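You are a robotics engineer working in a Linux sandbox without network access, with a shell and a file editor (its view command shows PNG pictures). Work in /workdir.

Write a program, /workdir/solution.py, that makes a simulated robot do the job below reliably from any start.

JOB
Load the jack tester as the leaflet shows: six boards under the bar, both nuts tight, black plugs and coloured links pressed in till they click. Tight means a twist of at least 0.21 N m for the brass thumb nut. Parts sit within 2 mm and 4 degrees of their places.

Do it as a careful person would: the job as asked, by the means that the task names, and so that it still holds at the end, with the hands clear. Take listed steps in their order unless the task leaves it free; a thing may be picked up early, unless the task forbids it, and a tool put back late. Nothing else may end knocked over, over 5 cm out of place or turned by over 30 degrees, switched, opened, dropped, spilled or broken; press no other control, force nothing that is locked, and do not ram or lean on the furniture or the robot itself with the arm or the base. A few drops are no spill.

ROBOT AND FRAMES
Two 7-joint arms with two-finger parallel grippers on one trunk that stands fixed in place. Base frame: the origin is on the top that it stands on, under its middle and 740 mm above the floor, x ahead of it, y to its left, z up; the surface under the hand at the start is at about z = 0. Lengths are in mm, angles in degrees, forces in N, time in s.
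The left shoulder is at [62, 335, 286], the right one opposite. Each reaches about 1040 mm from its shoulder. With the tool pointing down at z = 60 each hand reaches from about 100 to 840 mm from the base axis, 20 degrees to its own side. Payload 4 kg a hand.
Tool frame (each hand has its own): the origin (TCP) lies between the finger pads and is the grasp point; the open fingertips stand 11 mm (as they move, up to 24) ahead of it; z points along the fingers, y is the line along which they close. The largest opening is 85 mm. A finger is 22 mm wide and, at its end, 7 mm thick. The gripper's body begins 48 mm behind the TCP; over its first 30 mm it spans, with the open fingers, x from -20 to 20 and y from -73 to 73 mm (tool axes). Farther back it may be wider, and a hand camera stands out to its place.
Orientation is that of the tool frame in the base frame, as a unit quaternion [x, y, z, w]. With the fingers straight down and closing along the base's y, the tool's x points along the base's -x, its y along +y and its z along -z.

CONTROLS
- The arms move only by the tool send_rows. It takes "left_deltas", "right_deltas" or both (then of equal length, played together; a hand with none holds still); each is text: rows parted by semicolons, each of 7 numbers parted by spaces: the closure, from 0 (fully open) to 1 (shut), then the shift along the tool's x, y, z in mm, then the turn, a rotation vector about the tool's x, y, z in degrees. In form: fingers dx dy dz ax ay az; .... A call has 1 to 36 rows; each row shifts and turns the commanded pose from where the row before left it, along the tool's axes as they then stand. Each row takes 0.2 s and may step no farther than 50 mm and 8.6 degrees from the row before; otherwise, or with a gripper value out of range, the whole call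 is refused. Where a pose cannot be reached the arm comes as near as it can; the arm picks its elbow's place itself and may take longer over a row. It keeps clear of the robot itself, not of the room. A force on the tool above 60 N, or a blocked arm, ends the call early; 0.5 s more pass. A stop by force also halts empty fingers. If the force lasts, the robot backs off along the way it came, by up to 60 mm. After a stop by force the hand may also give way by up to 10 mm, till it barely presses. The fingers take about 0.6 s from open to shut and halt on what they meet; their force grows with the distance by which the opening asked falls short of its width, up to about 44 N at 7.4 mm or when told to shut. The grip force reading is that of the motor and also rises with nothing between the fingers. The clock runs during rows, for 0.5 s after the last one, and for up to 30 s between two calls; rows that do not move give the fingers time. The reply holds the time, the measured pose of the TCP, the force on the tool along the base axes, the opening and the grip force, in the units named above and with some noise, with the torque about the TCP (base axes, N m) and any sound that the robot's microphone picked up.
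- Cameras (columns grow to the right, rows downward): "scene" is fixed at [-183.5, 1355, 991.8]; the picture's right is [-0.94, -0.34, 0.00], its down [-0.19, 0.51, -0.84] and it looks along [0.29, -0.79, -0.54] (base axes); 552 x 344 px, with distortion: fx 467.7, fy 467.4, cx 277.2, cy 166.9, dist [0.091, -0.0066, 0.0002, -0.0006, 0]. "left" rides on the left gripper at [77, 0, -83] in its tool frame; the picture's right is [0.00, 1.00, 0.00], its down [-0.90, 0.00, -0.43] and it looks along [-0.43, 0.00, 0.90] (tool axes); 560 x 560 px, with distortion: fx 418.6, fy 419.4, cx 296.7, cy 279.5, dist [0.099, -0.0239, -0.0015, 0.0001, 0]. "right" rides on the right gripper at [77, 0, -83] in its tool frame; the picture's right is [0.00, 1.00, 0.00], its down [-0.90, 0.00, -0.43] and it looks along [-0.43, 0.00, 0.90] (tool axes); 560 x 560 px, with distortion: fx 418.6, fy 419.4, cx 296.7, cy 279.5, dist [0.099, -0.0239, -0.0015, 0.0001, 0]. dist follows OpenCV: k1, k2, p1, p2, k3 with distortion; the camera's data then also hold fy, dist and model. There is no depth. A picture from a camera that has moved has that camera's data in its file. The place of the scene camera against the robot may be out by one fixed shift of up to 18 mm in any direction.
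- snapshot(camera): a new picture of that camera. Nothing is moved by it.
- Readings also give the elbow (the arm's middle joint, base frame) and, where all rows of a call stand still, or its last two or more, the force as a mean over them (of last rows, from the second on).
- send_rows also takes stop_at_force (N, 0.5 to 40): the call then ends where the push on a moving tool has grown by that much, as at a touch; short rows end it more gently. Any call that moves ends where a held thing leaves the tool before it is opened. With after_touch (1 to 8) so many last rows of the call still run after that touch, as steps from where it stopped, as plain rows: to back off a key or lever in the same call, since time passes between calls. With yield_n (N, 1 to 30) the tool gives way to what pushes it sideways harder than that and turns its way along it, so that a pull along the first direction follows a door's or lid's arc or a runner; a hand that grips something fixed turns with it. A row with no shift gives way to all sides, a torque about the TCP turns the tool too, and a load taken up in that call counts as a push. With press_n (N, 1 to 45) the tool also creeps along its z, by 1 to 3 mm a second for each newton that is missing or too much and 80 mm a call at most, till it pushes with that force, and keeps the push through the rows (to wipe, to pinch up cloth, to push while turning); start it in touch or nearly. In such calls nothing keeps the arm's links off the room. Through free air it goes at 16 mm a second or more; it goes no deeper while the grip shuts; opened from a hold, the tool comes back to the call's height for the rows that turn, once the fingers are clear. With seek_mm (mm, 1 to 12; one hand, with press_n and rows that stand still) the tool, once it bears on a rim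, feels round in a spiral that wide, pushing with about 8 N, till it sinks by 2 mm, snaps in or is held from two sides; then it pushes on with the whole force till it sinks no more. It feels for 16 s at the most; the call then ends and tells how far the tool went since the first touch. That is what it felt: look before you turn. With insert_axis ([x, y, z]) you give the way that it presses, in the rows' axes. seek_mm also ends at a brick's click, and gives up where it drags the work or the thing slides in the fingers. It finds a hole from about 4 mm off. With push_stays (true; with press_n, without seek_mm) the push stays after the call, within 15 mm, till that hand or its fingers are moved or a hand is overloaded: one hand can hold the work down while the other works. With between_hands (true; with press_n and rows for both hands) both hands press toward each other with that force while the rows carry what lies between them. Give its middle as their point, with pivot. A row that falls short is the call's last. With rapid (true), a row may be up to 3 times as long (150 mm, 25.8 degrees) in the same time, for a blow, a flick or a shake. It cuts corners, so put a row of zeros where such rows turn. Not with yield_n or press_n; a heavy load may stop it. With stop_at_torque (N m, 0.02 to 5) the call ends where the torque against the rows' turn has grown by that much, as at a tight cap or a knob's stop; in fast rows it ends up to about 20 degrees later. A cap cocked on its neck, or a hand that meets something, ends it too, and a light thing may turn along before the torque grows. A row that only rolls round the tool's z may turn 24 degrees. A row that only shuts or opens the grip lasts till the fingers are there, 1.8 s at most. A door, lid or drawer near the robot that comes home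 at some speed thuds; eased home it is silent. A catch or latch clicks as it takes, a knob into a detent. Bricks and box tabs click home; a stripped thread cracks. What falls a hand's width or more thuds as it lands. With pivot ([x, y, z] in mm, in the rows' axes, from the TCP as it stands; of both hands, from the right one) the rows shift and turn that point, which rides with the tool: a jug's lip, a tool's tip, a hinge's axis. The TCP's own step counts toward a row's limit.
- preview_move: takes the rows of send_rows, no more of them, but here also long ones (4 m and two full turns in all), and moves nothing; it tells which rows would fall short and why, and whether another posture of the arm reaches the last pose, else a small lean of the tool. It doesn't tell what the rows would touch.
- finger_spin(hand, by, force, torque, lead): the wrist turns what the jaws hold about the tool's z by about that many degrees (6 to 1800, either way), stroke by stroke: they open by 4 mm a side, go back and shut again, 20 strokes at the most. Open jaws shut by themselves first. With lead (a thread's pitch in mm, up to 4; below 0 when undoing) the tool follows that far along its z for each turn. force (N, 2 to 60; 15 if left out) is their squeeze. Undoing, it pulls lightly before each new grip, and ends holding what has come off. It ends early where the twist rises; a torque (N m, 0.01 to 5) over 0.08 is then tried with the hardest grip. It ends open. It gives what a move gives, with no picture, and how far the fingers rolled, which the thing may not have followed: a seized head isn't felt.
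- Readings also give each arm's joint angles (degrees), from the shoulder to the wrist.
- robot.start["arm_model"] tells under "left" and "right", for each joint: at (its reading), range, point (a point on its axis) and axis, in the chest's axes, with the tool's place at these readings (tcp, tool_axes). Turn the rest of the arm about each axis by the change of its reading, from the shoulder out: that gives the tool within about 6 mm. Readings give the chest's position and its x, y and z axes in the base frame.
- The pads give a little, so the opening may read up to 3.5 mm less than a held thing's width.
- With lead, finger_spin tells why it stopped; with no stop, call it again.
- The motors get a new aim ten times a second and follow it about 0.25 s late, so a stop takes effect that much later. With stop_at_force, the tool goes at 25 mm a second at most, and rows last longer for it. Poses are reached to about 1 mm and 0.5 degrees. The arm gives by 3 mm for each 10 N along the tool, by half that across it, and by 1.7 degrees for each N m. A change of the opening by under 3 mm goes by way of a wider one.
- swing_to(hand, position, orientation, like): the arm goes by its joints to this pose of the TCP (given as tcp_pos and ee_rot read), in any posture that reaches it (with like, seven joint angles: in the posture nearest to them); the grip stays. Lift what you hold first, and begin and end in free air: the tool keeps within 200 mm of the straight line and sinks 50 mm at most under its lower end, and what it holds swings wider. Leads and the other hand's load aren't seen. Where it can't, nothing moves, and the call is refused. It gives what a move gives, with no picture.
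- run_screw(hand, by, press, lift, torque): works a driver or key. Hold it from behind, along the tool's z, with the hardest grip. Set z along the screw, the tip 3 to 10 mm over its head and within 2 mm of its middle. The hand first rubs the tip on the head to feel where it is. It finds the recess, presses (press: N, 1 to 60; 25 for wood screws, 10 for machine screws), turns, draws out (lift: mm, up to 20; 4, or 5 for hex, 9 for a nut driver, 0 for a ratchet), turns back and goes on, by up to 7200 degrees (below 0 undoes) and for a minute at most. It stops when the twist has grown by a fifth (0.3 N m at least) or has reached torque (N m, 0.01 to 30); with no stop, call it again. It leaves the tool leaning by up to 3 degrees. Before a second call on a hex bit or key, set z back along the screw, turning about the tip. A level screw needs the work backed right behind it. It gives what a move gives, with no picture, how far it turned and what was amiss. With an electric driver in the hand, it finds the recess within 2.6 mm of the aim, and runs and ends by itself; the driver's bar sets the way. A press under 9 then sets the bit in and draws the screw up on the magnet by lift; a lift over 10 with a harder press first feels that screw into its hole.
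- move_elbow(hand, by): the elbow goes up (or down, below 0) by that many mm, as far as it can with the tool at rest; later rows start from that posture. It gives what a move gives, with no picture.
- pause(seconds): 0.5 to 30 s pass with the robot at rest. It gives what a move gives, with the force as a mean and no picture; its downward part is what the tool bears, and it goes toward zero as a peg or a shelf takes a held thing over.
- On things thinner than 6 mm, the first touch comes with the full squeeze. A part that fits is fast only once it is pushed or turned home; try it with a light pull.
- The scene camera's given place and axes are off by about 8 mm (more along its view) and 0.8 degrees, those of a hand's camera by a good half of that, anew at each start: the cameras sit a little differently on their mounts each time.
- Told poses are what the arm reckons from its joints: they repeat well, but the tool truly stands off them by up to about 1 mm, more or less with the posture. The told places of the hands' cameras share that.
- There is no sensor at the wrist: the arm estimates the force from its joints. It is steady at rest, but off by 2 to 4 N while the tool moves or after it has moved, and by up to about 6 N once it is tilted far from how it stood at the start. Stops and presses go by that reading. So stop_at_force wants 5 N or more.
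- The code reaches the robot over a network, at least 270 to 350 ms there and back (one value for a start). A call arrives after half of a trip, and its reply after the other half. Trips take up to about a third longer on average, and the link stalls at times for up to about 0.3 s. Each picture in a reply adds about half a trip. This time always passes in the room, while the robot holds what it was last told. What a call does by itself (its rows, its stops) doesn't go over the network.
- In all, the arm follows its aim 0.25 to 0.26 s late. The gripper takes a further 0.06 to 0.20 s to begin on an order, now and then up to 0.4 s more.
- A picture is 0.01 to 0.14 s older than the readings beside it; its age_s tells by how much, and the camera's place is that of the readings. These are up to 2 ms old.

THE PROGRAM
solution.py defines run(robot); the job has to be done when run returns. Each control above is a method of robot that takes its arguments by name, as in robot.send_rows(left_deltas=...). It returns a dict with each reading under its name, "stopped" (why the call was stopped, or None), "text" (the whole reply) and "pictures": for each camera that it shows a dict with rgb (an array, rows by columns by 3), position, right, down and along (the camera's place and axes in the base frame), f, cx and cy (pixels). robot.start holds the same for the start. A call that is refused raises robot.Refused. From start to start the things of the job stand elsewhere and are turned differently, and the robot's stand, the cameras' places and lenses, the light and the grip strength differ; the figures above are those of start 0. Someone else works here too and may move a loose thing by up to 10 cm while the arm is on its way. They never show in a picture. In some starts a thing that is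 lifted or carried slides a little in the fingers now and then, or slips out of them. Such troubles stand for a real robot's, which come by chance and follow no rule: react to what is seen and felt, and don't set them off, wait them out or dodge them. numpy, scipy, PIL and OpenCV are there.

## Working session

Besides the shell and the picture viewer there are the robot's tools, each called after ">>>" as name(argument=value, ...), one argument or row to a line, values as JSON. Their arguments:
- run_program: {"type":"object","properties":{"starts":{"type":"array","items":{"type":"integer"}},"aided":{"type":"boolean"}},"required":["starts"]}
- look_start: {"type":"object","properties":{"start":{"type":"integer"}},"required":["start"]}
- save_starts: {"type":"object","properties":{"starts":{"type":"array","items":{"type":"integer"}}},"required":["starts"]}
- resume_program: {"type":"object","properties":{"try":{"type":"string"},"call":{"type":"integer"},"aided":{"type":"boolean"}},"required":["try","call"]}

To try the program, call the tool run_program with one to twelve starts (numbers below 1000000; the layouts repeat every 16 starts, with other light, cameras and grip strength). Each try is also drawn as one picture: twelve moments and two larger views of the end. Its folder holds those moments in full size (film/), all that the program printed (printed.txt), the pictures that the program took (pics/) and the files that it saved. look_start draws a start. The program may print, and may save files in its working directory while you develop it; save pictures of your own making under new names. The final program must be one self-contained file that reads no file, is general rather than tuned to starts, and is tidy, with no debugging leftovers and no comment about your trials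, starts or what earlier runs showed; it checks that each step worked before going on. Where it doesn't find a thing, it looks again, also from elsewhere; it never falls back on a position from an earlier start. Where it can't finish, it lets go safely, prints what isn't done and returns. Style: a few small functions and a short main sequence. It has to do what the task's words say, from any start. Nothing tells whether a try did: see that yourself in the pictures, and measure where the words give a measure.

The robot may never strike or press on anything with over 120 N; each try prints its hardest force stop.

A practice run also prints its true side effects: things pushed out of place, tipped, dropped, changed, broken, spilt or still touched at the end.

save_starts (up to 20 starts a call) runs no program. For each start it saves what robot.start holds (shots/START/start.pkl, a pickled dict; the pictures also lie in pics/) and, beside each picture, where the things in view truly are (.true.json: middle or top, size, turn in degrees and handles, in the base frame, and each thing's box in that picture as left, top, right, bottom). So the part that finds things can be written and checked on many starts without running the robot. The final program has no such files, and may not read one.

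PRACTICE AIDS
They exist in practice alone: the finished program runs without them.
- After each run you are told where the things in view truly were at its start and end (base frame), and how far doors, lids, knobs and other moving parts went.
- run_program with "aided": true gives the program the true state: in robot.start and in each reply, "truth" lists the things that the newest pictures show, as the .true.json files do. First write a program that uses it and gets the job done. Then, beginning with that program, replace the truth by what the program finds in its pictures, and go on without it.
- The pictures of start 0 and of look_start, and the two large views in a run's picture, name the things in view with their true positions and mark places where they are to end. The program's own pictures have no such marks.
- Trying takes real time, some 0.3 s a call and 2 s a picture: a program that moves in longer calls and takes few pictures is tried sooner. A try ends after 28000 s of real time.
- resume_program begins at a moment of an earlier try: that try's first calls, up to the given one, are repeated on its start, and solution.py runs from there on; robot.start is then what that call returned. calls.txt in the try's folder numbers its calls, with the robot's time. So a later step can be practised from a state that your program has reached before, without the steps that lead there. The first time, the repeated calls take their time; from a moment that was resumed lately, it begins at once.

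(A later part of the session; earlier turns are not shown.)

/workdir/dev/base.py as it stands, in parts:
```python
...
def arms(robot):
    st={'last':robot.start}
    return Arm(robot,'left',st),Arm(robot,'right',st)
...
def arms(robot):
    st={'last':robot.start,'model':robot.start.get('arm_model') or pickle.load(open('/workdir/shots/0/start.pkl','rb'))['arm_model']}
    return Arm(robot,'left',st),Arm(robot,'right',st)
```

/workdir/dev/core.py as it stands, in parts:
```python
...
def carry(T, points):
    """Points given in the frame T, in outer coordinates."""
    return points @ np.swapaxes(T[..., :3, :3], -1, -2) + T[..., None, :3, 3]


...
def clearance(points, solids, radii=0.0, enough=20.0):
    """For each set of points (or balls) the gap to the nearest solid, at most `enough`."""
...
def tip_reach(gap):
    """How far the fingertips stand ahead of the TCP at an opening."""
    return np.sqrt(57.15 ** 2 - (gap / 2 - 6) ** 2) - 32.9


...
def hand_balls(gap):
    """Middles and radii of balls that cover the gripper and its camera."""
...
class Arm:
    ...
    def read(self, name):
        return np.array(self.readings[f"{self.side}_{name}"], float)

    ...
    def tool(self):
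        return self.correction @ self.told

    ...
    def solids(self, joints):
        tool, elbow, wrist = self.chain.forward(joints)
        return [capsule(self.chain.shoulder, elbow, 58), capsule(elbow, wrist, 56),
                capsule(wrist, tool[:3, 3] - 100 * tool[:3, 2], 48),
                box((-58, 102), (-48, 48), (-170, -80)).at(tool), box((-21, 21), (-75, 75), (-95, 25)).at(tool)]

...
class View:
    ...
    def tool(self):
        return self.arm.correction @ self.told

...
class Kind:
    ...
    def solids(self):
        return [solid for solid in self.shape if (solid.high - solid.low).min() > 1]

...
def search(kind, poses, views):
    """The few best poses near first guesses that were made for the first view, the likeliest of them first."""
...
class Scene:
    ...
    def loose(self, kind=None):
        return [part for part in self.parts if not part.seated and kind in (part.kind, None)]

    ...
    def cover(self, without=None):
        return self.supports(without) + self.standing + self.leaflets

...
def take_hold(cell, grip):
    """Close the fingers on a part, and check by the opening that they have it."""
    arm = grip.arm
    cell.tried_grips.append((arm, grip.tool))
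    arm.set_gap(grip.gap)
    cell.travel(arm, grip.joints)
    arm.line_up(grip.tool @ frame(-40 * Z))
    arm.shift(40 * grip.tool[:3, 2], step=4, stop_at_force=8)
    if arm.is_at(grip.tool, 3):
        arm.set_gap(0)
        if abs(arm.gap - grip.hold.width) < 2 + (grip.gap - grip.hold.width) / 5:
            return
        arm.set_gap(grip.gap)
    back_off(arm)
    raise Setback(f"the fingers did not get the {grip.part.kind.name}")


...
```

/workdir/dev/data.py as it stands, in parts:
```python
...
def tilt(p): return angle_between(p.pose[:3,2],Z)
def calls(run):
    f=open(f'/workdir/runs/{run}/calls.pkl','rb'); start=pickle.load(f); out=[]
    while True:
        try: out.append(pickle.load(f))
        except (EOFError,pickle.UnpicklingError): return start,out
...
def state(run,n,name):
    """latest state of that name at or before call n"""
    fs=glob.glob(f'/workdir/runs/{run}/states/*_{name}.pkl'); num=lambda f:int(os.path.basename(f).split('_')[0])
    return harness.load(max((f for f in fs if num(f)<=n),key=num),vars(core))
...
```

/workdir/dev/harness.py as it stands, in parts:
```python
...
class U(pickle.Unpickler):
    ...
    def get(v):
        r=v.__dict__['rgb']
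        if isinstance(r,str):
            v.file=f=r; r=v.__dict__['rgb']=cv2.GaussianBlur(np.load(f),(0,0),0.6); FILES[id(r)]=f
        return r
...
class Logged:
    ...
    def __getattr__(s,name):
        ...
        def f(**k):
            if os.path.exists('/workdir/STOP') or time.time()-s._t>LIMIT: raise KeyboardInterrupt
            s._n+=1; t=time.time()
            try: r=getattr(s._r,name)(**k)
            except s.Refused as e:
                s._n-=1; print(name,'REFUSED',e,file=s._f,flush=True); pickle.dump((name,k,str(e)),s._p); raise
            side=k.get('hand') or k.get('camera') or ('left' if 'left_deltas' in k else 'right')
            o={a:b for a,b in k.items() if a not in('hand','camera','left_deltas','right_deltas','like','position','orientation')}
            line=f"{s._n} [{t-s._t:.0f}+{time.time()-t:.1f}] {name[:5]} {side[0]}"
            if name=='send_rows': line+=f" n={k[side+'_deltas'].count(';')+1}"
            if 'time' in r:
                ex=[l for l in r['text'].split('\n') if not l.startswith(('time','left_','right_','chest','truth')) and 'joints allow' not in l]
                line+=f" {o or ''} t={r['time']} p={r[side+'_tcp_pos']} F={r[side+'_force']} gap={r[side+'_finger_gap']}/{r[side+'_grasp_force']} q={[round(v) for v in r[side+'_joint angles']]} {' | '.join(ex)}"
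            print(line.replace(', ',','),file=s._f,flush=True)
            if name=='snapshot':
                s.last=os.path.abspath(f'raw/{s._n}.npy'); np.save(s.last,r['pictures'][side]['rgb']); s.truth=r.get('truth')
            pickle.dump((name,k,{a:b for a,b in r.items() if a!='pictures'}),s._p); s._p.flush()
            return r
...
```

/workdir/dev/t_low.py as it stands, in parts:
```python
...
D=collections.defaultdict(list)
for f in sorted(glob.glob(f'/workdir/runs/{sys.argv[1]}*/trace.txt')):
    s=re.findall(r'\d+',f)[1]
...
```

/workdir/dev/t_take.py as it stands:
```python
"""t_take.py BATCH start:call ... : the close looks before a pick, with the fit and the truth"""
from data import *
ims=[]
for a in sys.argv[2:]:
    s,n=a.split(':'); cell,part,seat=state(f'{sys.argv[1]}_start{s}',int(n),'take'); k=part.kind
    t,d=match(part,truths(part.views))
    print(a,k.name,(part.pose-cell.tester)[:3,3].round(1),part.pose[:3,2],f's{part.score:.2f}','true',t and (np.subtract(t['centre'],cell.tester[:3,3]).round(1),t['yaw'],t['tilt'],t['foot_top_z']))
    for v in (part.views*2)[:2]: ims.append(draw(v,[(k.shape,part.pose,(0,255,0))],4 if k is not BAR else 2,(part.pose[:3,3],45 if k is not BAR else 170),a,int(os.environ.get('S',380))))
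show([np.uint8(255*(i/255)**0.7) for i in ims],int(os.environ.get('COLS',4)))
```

View /workdir/view/a.jpg

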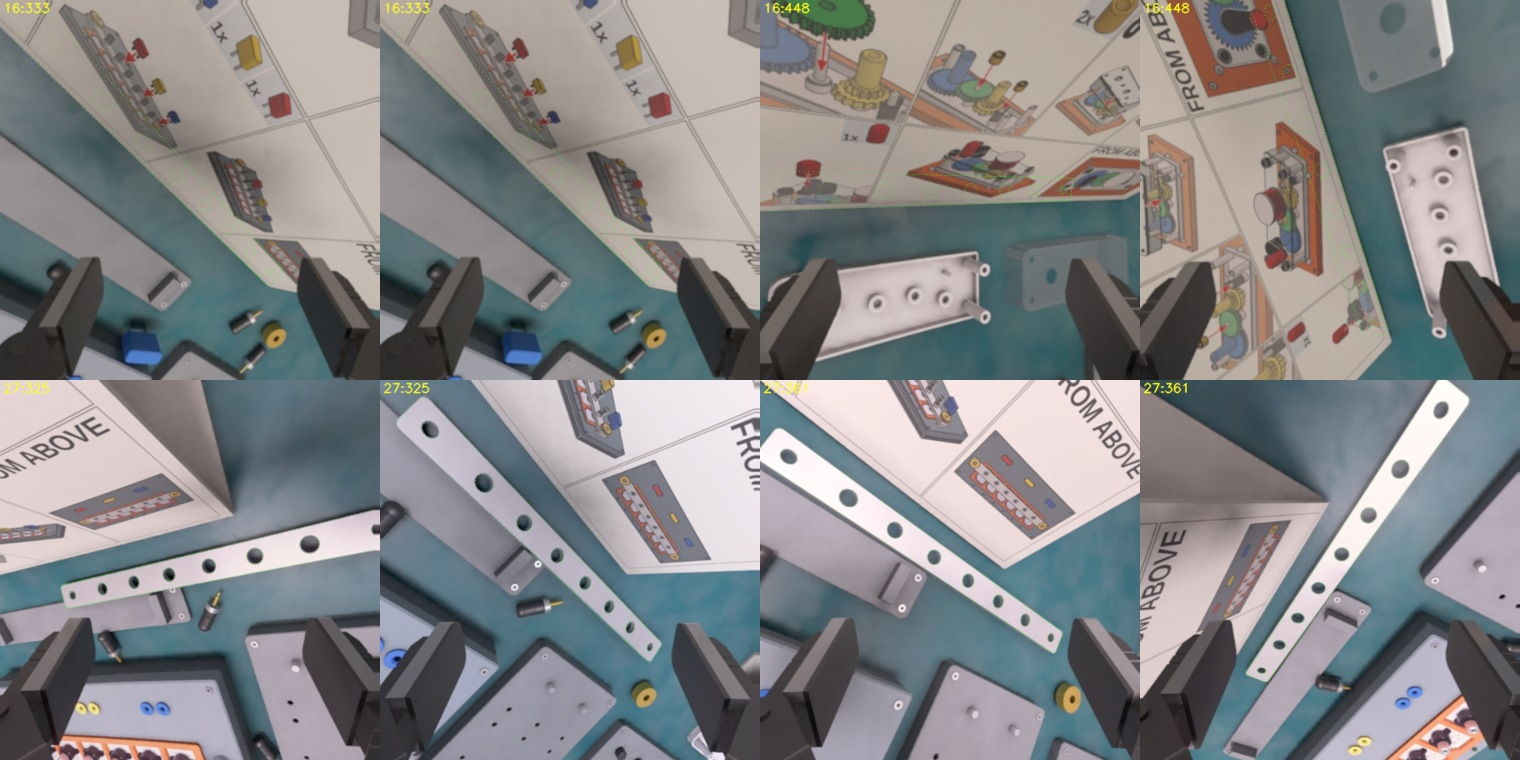

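```bash
cd /workdir/dev && cat > picks.py <<'E'
"""picks.py BATCH [all]: the picks that failed"""
import sys,glob,re
for d in sorted(glob.glob(f'/workdir/runs/{sys.argv[1]}*/trace.txt'),key=lambda f:int(re.findall(r'start(\d+)',f)[0])):
    L=open(d).read().split('\n'); s=re.findall(r'start(\d+)',d)[0]; n=0; last=None; cnt=0
    for i,l in enumerate(L):
        if l[:1].isdigit(): n=int(l.split()[0])
        if '# take ' in l: what=l.split('# take ')[1]
        if '# take_hold' in l:
            at=[float(x) for x in re.findall(r'at\[(.*)\]',l)[0].split()]; o=''; res='ok'
            for j in range(i+1,len(L)):
                m=L[j]
                if "'stop_at_force': 8" in m:
                    p=eval(re.findall(r'p=(\[.*?\])',m)[0]); o=f"short{p[2]-at[2]:.1f}"+(' STOP' if 'stopped' in m else '')
                    q=L[j+1]
                    if 'n=1 ' in q: o+=' gap'+re.findall(r'gap=([-\d.]+)',q)[0]+' dz%.1f'%(eval(re.findall(r'p=(\[.*?\])',q)[0])[2]-p[2])
                if 'PRINT Trying' in m: res=m.split('again: the ')[-1][:22]; break
                if re.search('# (take|measure_load|review)',m): break
            if res!='ok' or len(sys.argv)>2:
                cnt+=1
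                if cnt<=9 or len(sys.argv)>2: print(f'{s}:{n}',what,re.sub(r'\. *|(?<=\[) +',' ',re.findall(r'(w\d+ gap\d+)',l)[0]+' '+re.findall(r'(tilt.*) at',l)[0]).replace(' skew[0 0 ]',''),o,res if 'fingers did' not in res else '')
E
python3 picks.py 015
```

```text
16:66 board[-145,-51,1]t0s0.86 w11 gap21 tilt0 short-0.2 gap0.0 dz0.2 
17:338 nut[-132,-325,8]t0s0.92 w28 gap38 tilt15 short0.3 gap27.5 dz-0.9 nut slipped out of the
18:134 board[-14,212,7]t0s0.86 w11 gap21 tilt0 short0.9 gap0.0 dz0.2 
18:732 yellowlink[145,-391,19]t1s0.90 w13 gap23 tilt1 short-0.1 gap13.1 dz0.2 yellow link slipped ou
18:796 redlink[93,-169,6]t90s0.87 w33 gap48 tilt0 skew[ 0 -12 ] short32.7 STOP 
18:806 redlink[92,-169,7]t90s0.88 w33 gap53 tilt0 skew[ 0 -24 ] short0.5 gap38.7 dz2.0 red link slipped out o
18:829 redlink[93,-172,7]t90s0.87 w33 gap43 tilt0 short33.3 STOP 
18:841 redlink[93,-172,6]t90s0.95 w33 gap42 tilt0 skew[ 0 -12 ] short33.7 STOP 
18:859 redlink[93,-172,6]t90s0.90 w33 gap53 tilt0 skew[ 0 -24 ] short26.9 STOP 
18:870 redlink[93,-172,6]t90s0.94 w33 gap48 tilt15 skew[ 0 -12 ] short0.4 gap0.0 dz7.8 
18:892 redlink[101,-167,7]t90s0.94 w33 gap53 tilt0 skew[ 0 -24 ] short32.9 STOP 
19:368 plug[-52,-182,18]t36s0.60 w13 gap17 tilt6 short17.4 STOP 
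19:555 plug[-52,-182,17]t37s0.71 w13 gap23 tilt8 short19.3 STOP 
19:634 plug[-52,-182,17]t37s0.75 w13 gap17 tilt11 short13.7 STOP 
19:654 plug[-52,-181,18]t35s0.67 w13 gap17 tilt5 short17.7 STOP 
21:704 yellowlink[10,-183,19]t0s0.83 w33 gap43 tilt0 short15.0 STOP 
22:562 plug[-77,-185,7]t91s0.55 w43 gap53 tilt1 short6.9 STOP 
25:432 plug[61,-182,18]t36s0.79 w13 gap23 tilt21 short20.5 STOP 
25:448 plug[60,-181,18]t36s0.79 w13 gap23 tilt9 short5.7 STOP 
25:612 plug[60,-181,18]t36s0.78 w13 gap23 tilt21 short11.8 STOP 
25:629 plug[60,-182,18]t36s0.78 w13 gap17 tilt22 short15.6 STOP 
25:654 plug[60,-182,19]t36s0.78 w13 gap23 tilt21 short20.4 STOP 
25:666 plug[61,-181,19]t36s0.77 w13 gap23 tilt9 short11.9 STOP 
25:687 plug[60,-182,19]t36s0.79 w13 gap23 tilt10 short12.7 STOP 
25:713 plug[61,-182,19]t36s0.87 w13 gap17 tilt22 short15.6 STOP 
25:725 plug[60,-182,19]t36s0.79 w13 gap23 tilt36 short17.1 STOP 
26:505 plug[33,-181,18]t36s0.63 w13 gap23 tilt6 short22.0 STOP 
26:594 plug[-160,-199,6]t90s0.82 w13 gap23 tilt30 short-0.8 gap12.4 dz0.1 plug slipped out of th
26:626 plug[33,-181,18]t35s0.52 w13 gap23 tilt5 short21.4 STOP 
26:644 plug[-6,-177,6]t90s0.59 w43 gap52 tilt0 skew[ 0 12 ] short30.7 STOP 
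26:703 plug[-6,-177,6]t90s0.72 w13 gap17 tilt21 short12.2 STOP 
26:719 plug[33,-182,18]t34s0.55 w13 gap17 tilt19 short14.8 STOP 
26:731 plug[34,-183,22]t41s0.52 w13 gap23 tilt11 short0.5 gap12.8 dz-0.9 plug does not come fre
26:747 plug[37,-184,22]t40s0.54 w13 gap23 tilt5 short16.3 STOP 
26:763 plug[35,-182,17]t37s0.69 w13 gap23 tilt7 short15.4 STOP 
27:106 board[14,194,5]t20s0.75 w11 gap21 tilt7 short0.5 gap10.9 dz0.2 board slipped out of t
27:155 board[-204,193,-1]t1s0.79 w11 gap21 tilt30 short0.2 gap0.0 dz0.1 
27:321 bar[170,-162,8]t15s0.90 w26 gap34 tilt9 skew[-24 0 ] short0.6 gap9.9 dz10.7 
27:341 bar[175,-161,3]t0s1.00 w13 gap17 tilt15 short0.1 gap11.9 dz0.3 plug slipped out of th
28:438 plug[172,-320,6]t90s0.78 w13 gap23 tilt30 short0.4 gap13.0 dz0.1 plug slipped out of th
28:651 plug[178,0,6]t90s0.89 w43 gap58 tilt0 skew[ 0 12 ] short0.9 gap43.2 dz0.1 plug slipped out of th
29:135 board[-230,273,0]t0s0.88 w11 gap21 tilt0 short0.4 gap0.0 dz0.4 
29:302 nut[-36,-180,15]t91s0.77 w28 gap38 tilt14 short1.5 
```

```bash
cd /workdir/dev && cat > t_stop.py <<'E'
"""where the hand was when a descent to a grip was stopped"""
from data import *
for d in sorted(glob.glob(f'/workdir/runs/{sys.argv[1]}*')):
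    run=os.path.basename(d); start,cs=calls(run); n=0; prev=None; cnt=0
    for name,k,r in cs:
        if isinstance(r,str): continue
        n+=1
        if k.get('stop_at_force')==8 and r['stopped'] and cnt<12:
            cnt+=1
            cell,part,seat=state(run,n,'take'); side='left' if 'left_deltas' in k else 'right'; a=cell.arms[side=='right']; a.readings.update(r)
            P,R=hand_balls(round(a.gap)); W=carry(a.tool,P); o=[]
            for nm,S in (('fix',cell.cover()),('loose',[s for p in cell.loose() if p is not part for s in p.solids()]),('part',part.solids())):
                g=clearance(W[:,None],S,R[:,None],30); i=g.argmin()
                if g[i]<9: o.append(f"{nm} {g[i]:.1f} hand({P[i,0]:.0f},{abs(P[i,1])-a.gap/2:.0f},{P[i,2]-tip_reach(a.gap):.0f}) at{carry(inv(cell.tester),W[i:i+1])[0].round().astype(int)}")
            F=np.subtract(r[side+'_force'],prev[side+'_force'])
            print(run[9:],n,f'gap{a.gap:.0f} y{a.tool[:3,1].round(1)} dF{F.round()}',' | '.join(o))
        if 'time' in r: prev=r
E
python3 t_stop.py 015 | tr -s ' ' | sed 's/\[ /[/g'; python3 t_take.py 015 18:829 19:555 21:704 22:645 25:612 26:644
```

```text
18 800 gap48 y[-1. -0.2 0. ] dF[1. 1. 1.] fix 3.3 hand(-11,-0,0) at[67 -163 36]
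18 835 gap44 y[1. 0.1 -0. ] dF[0. 0. 0.] fix 2.7 hand(11,0,-0) at[70 -163 36]
18 850 gap42 y[-1. -0.3 0. ] dF[-0. 1. 2.] fix 1.7 hand(-11,-0,0) at[69 -162 36]
18 864 gap52 y[0.9 0.5 -0. ] dF[-1. -1. 0.] fix 3.7 hand(11,-0,0) at[64 -164 36]
18 897 gap52 y[1. 0.2 -0. ] dF[-0. -2. 2.] fix 1.1 hand(11,-0,0) at[74 -161 35]
18 914 gap52 y[-1. -0.2 0. ] dF[0. 1. -1.] fix 0.1 hand(-11,-0,0) at[74 -160 36]
18 930 gap52 y[1. 0.2 -0. ] dF[-0. -1. 0.] fix 0.5 hand(11,-0,0) at[74 -160 36]
18 947 gap52 y[-1. -0.2 0. ] dF[1. 1. 2.] fix 0.3 hand(-11,-0,0) at[74 -160 36]
18 964 gap52 y[1. 0.2 -0. ] dF[0. -1. 2.] fix 0.5 hand(11,-0,0) at[74 -161 35]
18 981 gap52 y[-1. -0.2 -0. ] dF[-1. 0. -0.] fix 0.1 hand(-11,-0,0) at[73 -160 36]
18 995 gap52 y[1. 0.2 0. ] dF[-0. 1. 1.] fix 0.7 hand(11,-0,0) at[74 -161 36]
18 1008 gap52 y[-1. -0.2 0. ] dF[-2. 1. 1.] fix 0.6 hand(-11,-0,0) at[74 -161 36]
19 377 gap17 y[1. -0. 0.] dF[-0. 1. 2.] fix 4.1 hand(19,13,-38) at[-30 -153 73] | part 3.0 hand(2,0,-0) at[-43 -174 37]
19 565 gap22 y[1. 0. -0.] dF[-0. 1. -0.] fix 4.5 hand(11,7,0) at[-34 -165 36] | part 4.5 hand(7,-0,0) at[-63 -170 35]
19 644 gap17 y[1. -0.2 0.2] dF[0. 2. 1.] fix 1.8 hand(11,7,0) at[-66 -162 36] | part 4.3 hand(2,-0,0) at[-61 -172 38]
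19 663 gap17 y[1. -0. 0.] dF[-3. 0. 3.] fix 3.7 hand(11,7,-0) at[-67 -164 36] | part 2.8 hand(2,0,-0) at[-60 -173 37]
21 709 gap44 y[0.9 0.3 0. ] dF[-0. -0. 3.] fix 3.4 hand(11,7,0) at[34 -163 35] | part 5.2 hand(-2,-0,0) at[-10 -193 35]
22 571 gap53 y[1. 0. -0.] dF[0. 0. -0.] fix 3.1 hand(-11,-0,0) at[-49 -195 10] | part 5.4 hand(-2,-0,0) at[-103 -187 12]
25 440 gap23 y[-1. -0. 0.] dF[0. -0. 1.] fix 3.5 hand(-11,4,-0) at[75 -164 36] | part 5.8 hand(-2,0,-0) at[49 -172 39]
25 459 gap22 y[1. 0. -0.] dF[-1. -1. -4.] fix 4.8 hand(11,7,0) at[78 -165 24] | part 3.9 hand(7,-0,-8) at[50 -171 31]
25 620 gap23 y[-1. -0.2 0.2] dF[-1. -1. 2.] fix 2.6 hand(-11,7,0) at[77 -163 35] | part 6.4 hand(-7,-0,0) at[71 -168 38]
25 643 gap17 y[1. -0.2 0.1] dF[-1. -0. 0.] fix 1.2 hand(11,7,-0) at[45 -161 36] | part 5.1 hand(7,0,-0) at[67 -170 41]
25 658 gap22 y[-1. -0. 0.] dF[-1. -0. 0.] fix 2.1 hand(-11,3,0) at[75 -162 36] | part 5.6 hand(-2,-0,0) at[50 -171 39]
25 676 gap22 y[1. 0. 0.] dF[0. -2. -0.] fix 4.8 hand(11,7,0) at[79 -165 30] | part 4.3 hand(7,-0,-4) at[50 -170 34]
25 701 gap23 y[1. 0.2 -0.2] dF[-2. -1. -0.] fix 1.8 hand(11,4,-0) at[74 -162 36] | part 6.3 hand(2,0,-0) at[51 -176 41]
25 717 gap17 y[1. -0.2 0.2] dF[2. -1. 2.] fix 2.2 hand(11,7,0) at[46 -162 36] | part 4.5 hand(7,-0,0) at[52 -168 38]
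25 731 gap23 y[-1. -0. 0.] dF[-2. -2. -0.] fix 3.0 hand(-11,4,-4) at[75 -163 39] | part 6.2 hand(-7,0,-0) at[71 -169 38]
25 750 gap22 y[1. 0. -0.] dF[-1. -3. -3.] fix 5.0 hand(11,7,0) at[78 -165 25] | part 4.6 hand(7,-0,-8) at[49 -171 32]
26 511 gap22 y[1. 0. -0.] dF[-2. -0. 2.] fix 2.7 hand(11,7,0) at[51 -163 36] | part 4.9 hand(2,-0,0) at[22 -172 37]
26 635 gap23 y[1. 0. 0.] dF[-1. 2. 1.] fix 2.3 hand(11,7,-0) at[51 -162 36] | part 5.5 hand(2,0,-0) at[21 -172 37]
26 650 gap52 y[-1. -0.1 -0. ] dF[0. -1. 2.] fix 2.4 hand(-11,7,0) at[26 -162 36]
26 713 gap16 y[1. 0.2 -0.2] dF[-1. -0. 1.] fix 3.2 hand(11,7,0) at[47 -163 36] | loose 4.8 hand(7,-0,0) at[26 -173 41]
26 725 gap16 y[1. 0.1 0. ] dF[-0. -1. 0.] fix 4.0 hand(11,-0,-4) at[40 -164 40] | part 3.3 hand(7,-0,0) at[24 -170 37]
26 757 gap22 y[1. 0.1 0. ] dF[-2. -0. 2.] fix 4.5 hand(11,7,0) at[54 -165 36] | part 4.4 hand(7,-0,0) at[25 -171 36]
26 768 gap22 y[1. 0.2 0. ] dF[0. 1. 1.] fix 1.1 hand(11,7,0) at[50 -161 36] | part 5.6 hand(2,-0,0) at[23 -175 37]
26 782 gap17 y[1. 0.2 0. ] dF[0. 1. 1.] fix 1.6 hand(11,7,-0) at[49 -162 36] | loose 2.7 hand(2,0,-0) at[27 -175 37]
26 817 gap17 y[1. -0. 0.2] dF[-2. -1. 3.] fix 3.8 hand(11,7,-4) at[18 -163 40] | loose 3.6 hand(2,0,-0) at[25 -173 38]
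26 834 gap57 y[-1. -0.1 -0. ] dF[0. 0. 1.] fix 8.1 hand(-11,7,-4) at[31 -168 40]
26 847 gap23 y[1. 0.1 -0. ] dF[1. -1. 1.] fix 3.2 hand(11,7,0) at[53 -163 39] | loose 3.5 hand(2,-0,0) at[24 -172 32]
26 865 gap19 y[1. -0.1 -0. ] dF[0. 2. 2.] fix 2.5 hand(11,7,0) at[23 -162 36] | loose 3.3 hand(2,-0,0) at[28 -172 39]
18:829 red link [  92.9 -172.     6.5] [-0.08  1.   -0.  ] s0.87 true (array([  93.1, -171.7,    7. ]), 4.0, 90, [0.0, 13.0])
19:555 plug [ -52.  -181.9   17.4] [-0.02  0.61  0.79] s0.71 true (array([ -52.3, -182.4,   18. ]), 89.0, 36, [-3.0, 39.0])
21:704 yellow link [   9.6 -183.2   19.5] [0. 0. 1.] s0.83 true None
22:645 plug [  47.1 -330.9    7.2] [0.99 0.12 0.  ] s0.79 true (array([  47.5, -331.2,    7. ]), 96.0, 90, [0.0, 13.0])
25:612 plug [  60.5 -181.4   18.1] [-0.01  0.58  0.81] s0.78 true (array([  60.9, -181.3,   18. ]), 107.0, 36, [-4.0, 40.0])
26:644 plug [  -6.  -176.6    6.5] [ 0.95  0.3  -0.  ] s0.59 true (array([  -6.4, -177.6,    7. ]), -73.0, 90, [-2.0, 16.0])
```

View /workdir/view/a.jpg

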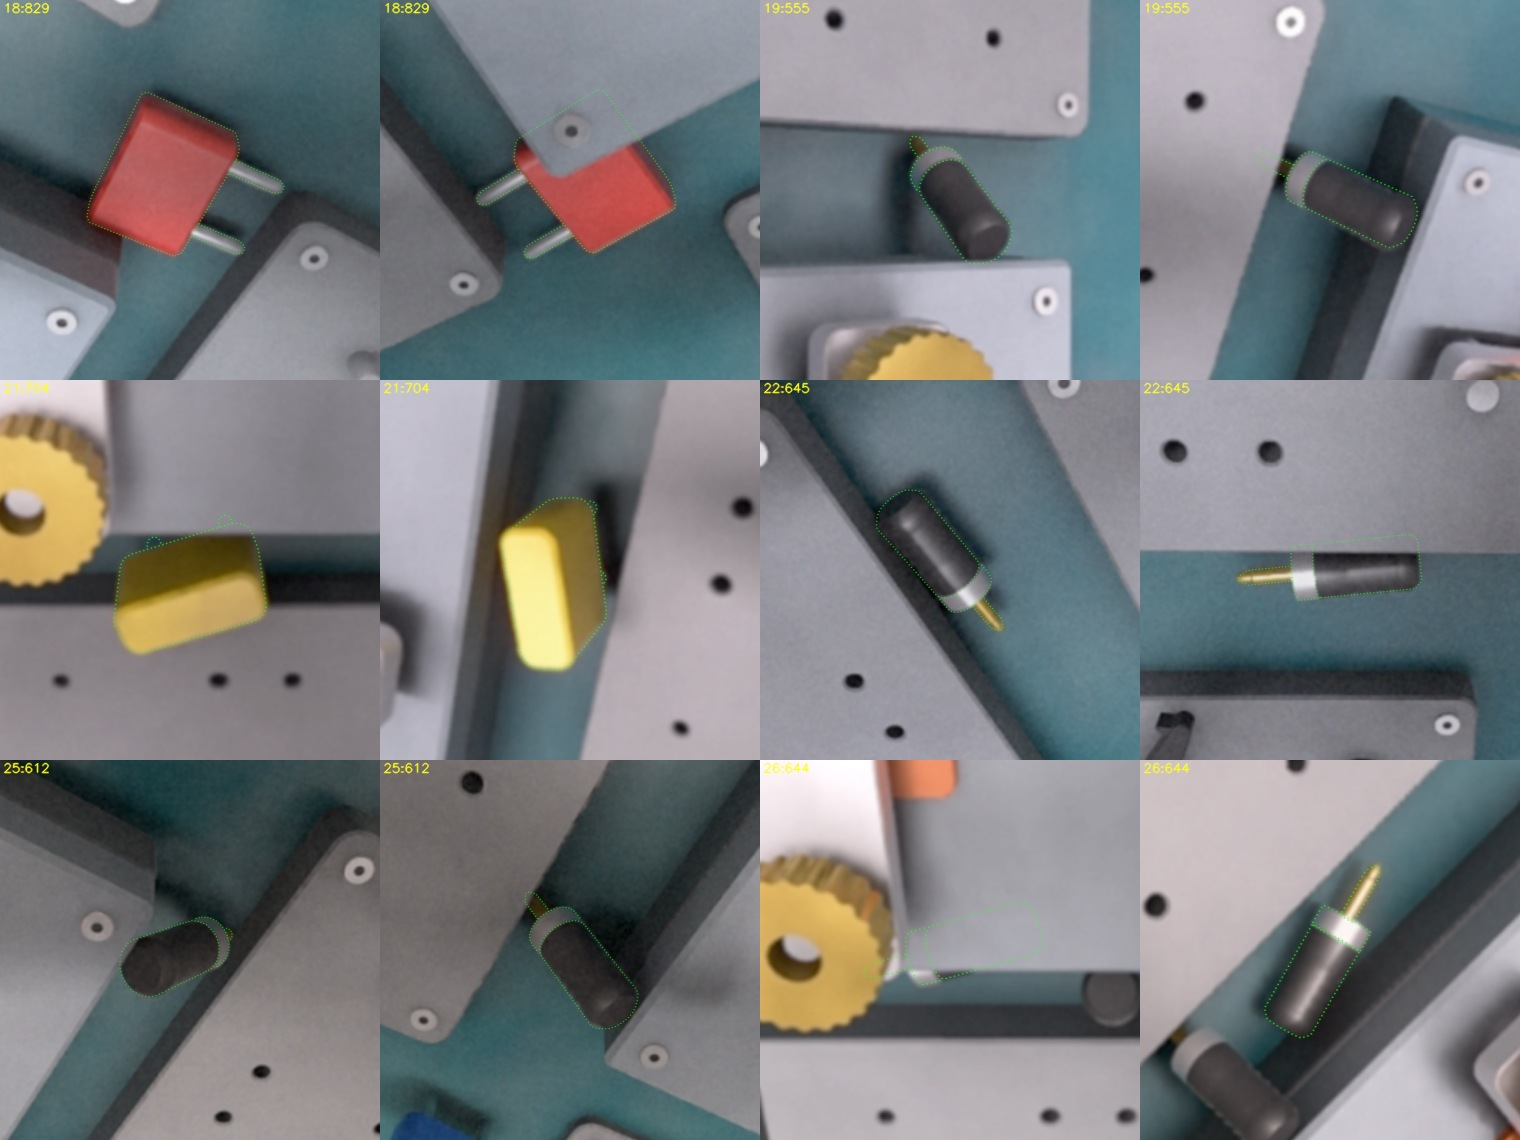

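```bash
cd /workdir; wc -l dev/src/* 2>/dev/null || ls dev; cat dev/build.sh
```

```text
  193 dev/src/10_geometry.py
   86 dev/src/20_models.py
  274 dev/src/30_arm.py
   98 dev/src/40_view.py
  121 dev/src/45_fit.py
  324 dev/src/50_parts.py
  143 dev/src/60_cell.py
  142 dev/src/65_look.py
  243 dev/src/70_plan.py
  169 dev/src/80_handle.py
  124 dev/src/90_job.py
 1917 total
#!/bin/bash
# build.sh [extra ...]: core.py = the sources; solution.py = the sources + extras
cd /workdir; python3 - "$@" <<'P'
import glob,sys
s='\n\n\n'.join(open(f).read().strip('\n') for f in sorted(glob.glob('dev/src/*.py')))+'\n'
open('dev/core.py','w').write(s)
for f in sys.argv[1:]: s+='\n\n'+open(f).read()
compile(s,'solution.py','exec'); open('solution.py','w').write(s)
P
```

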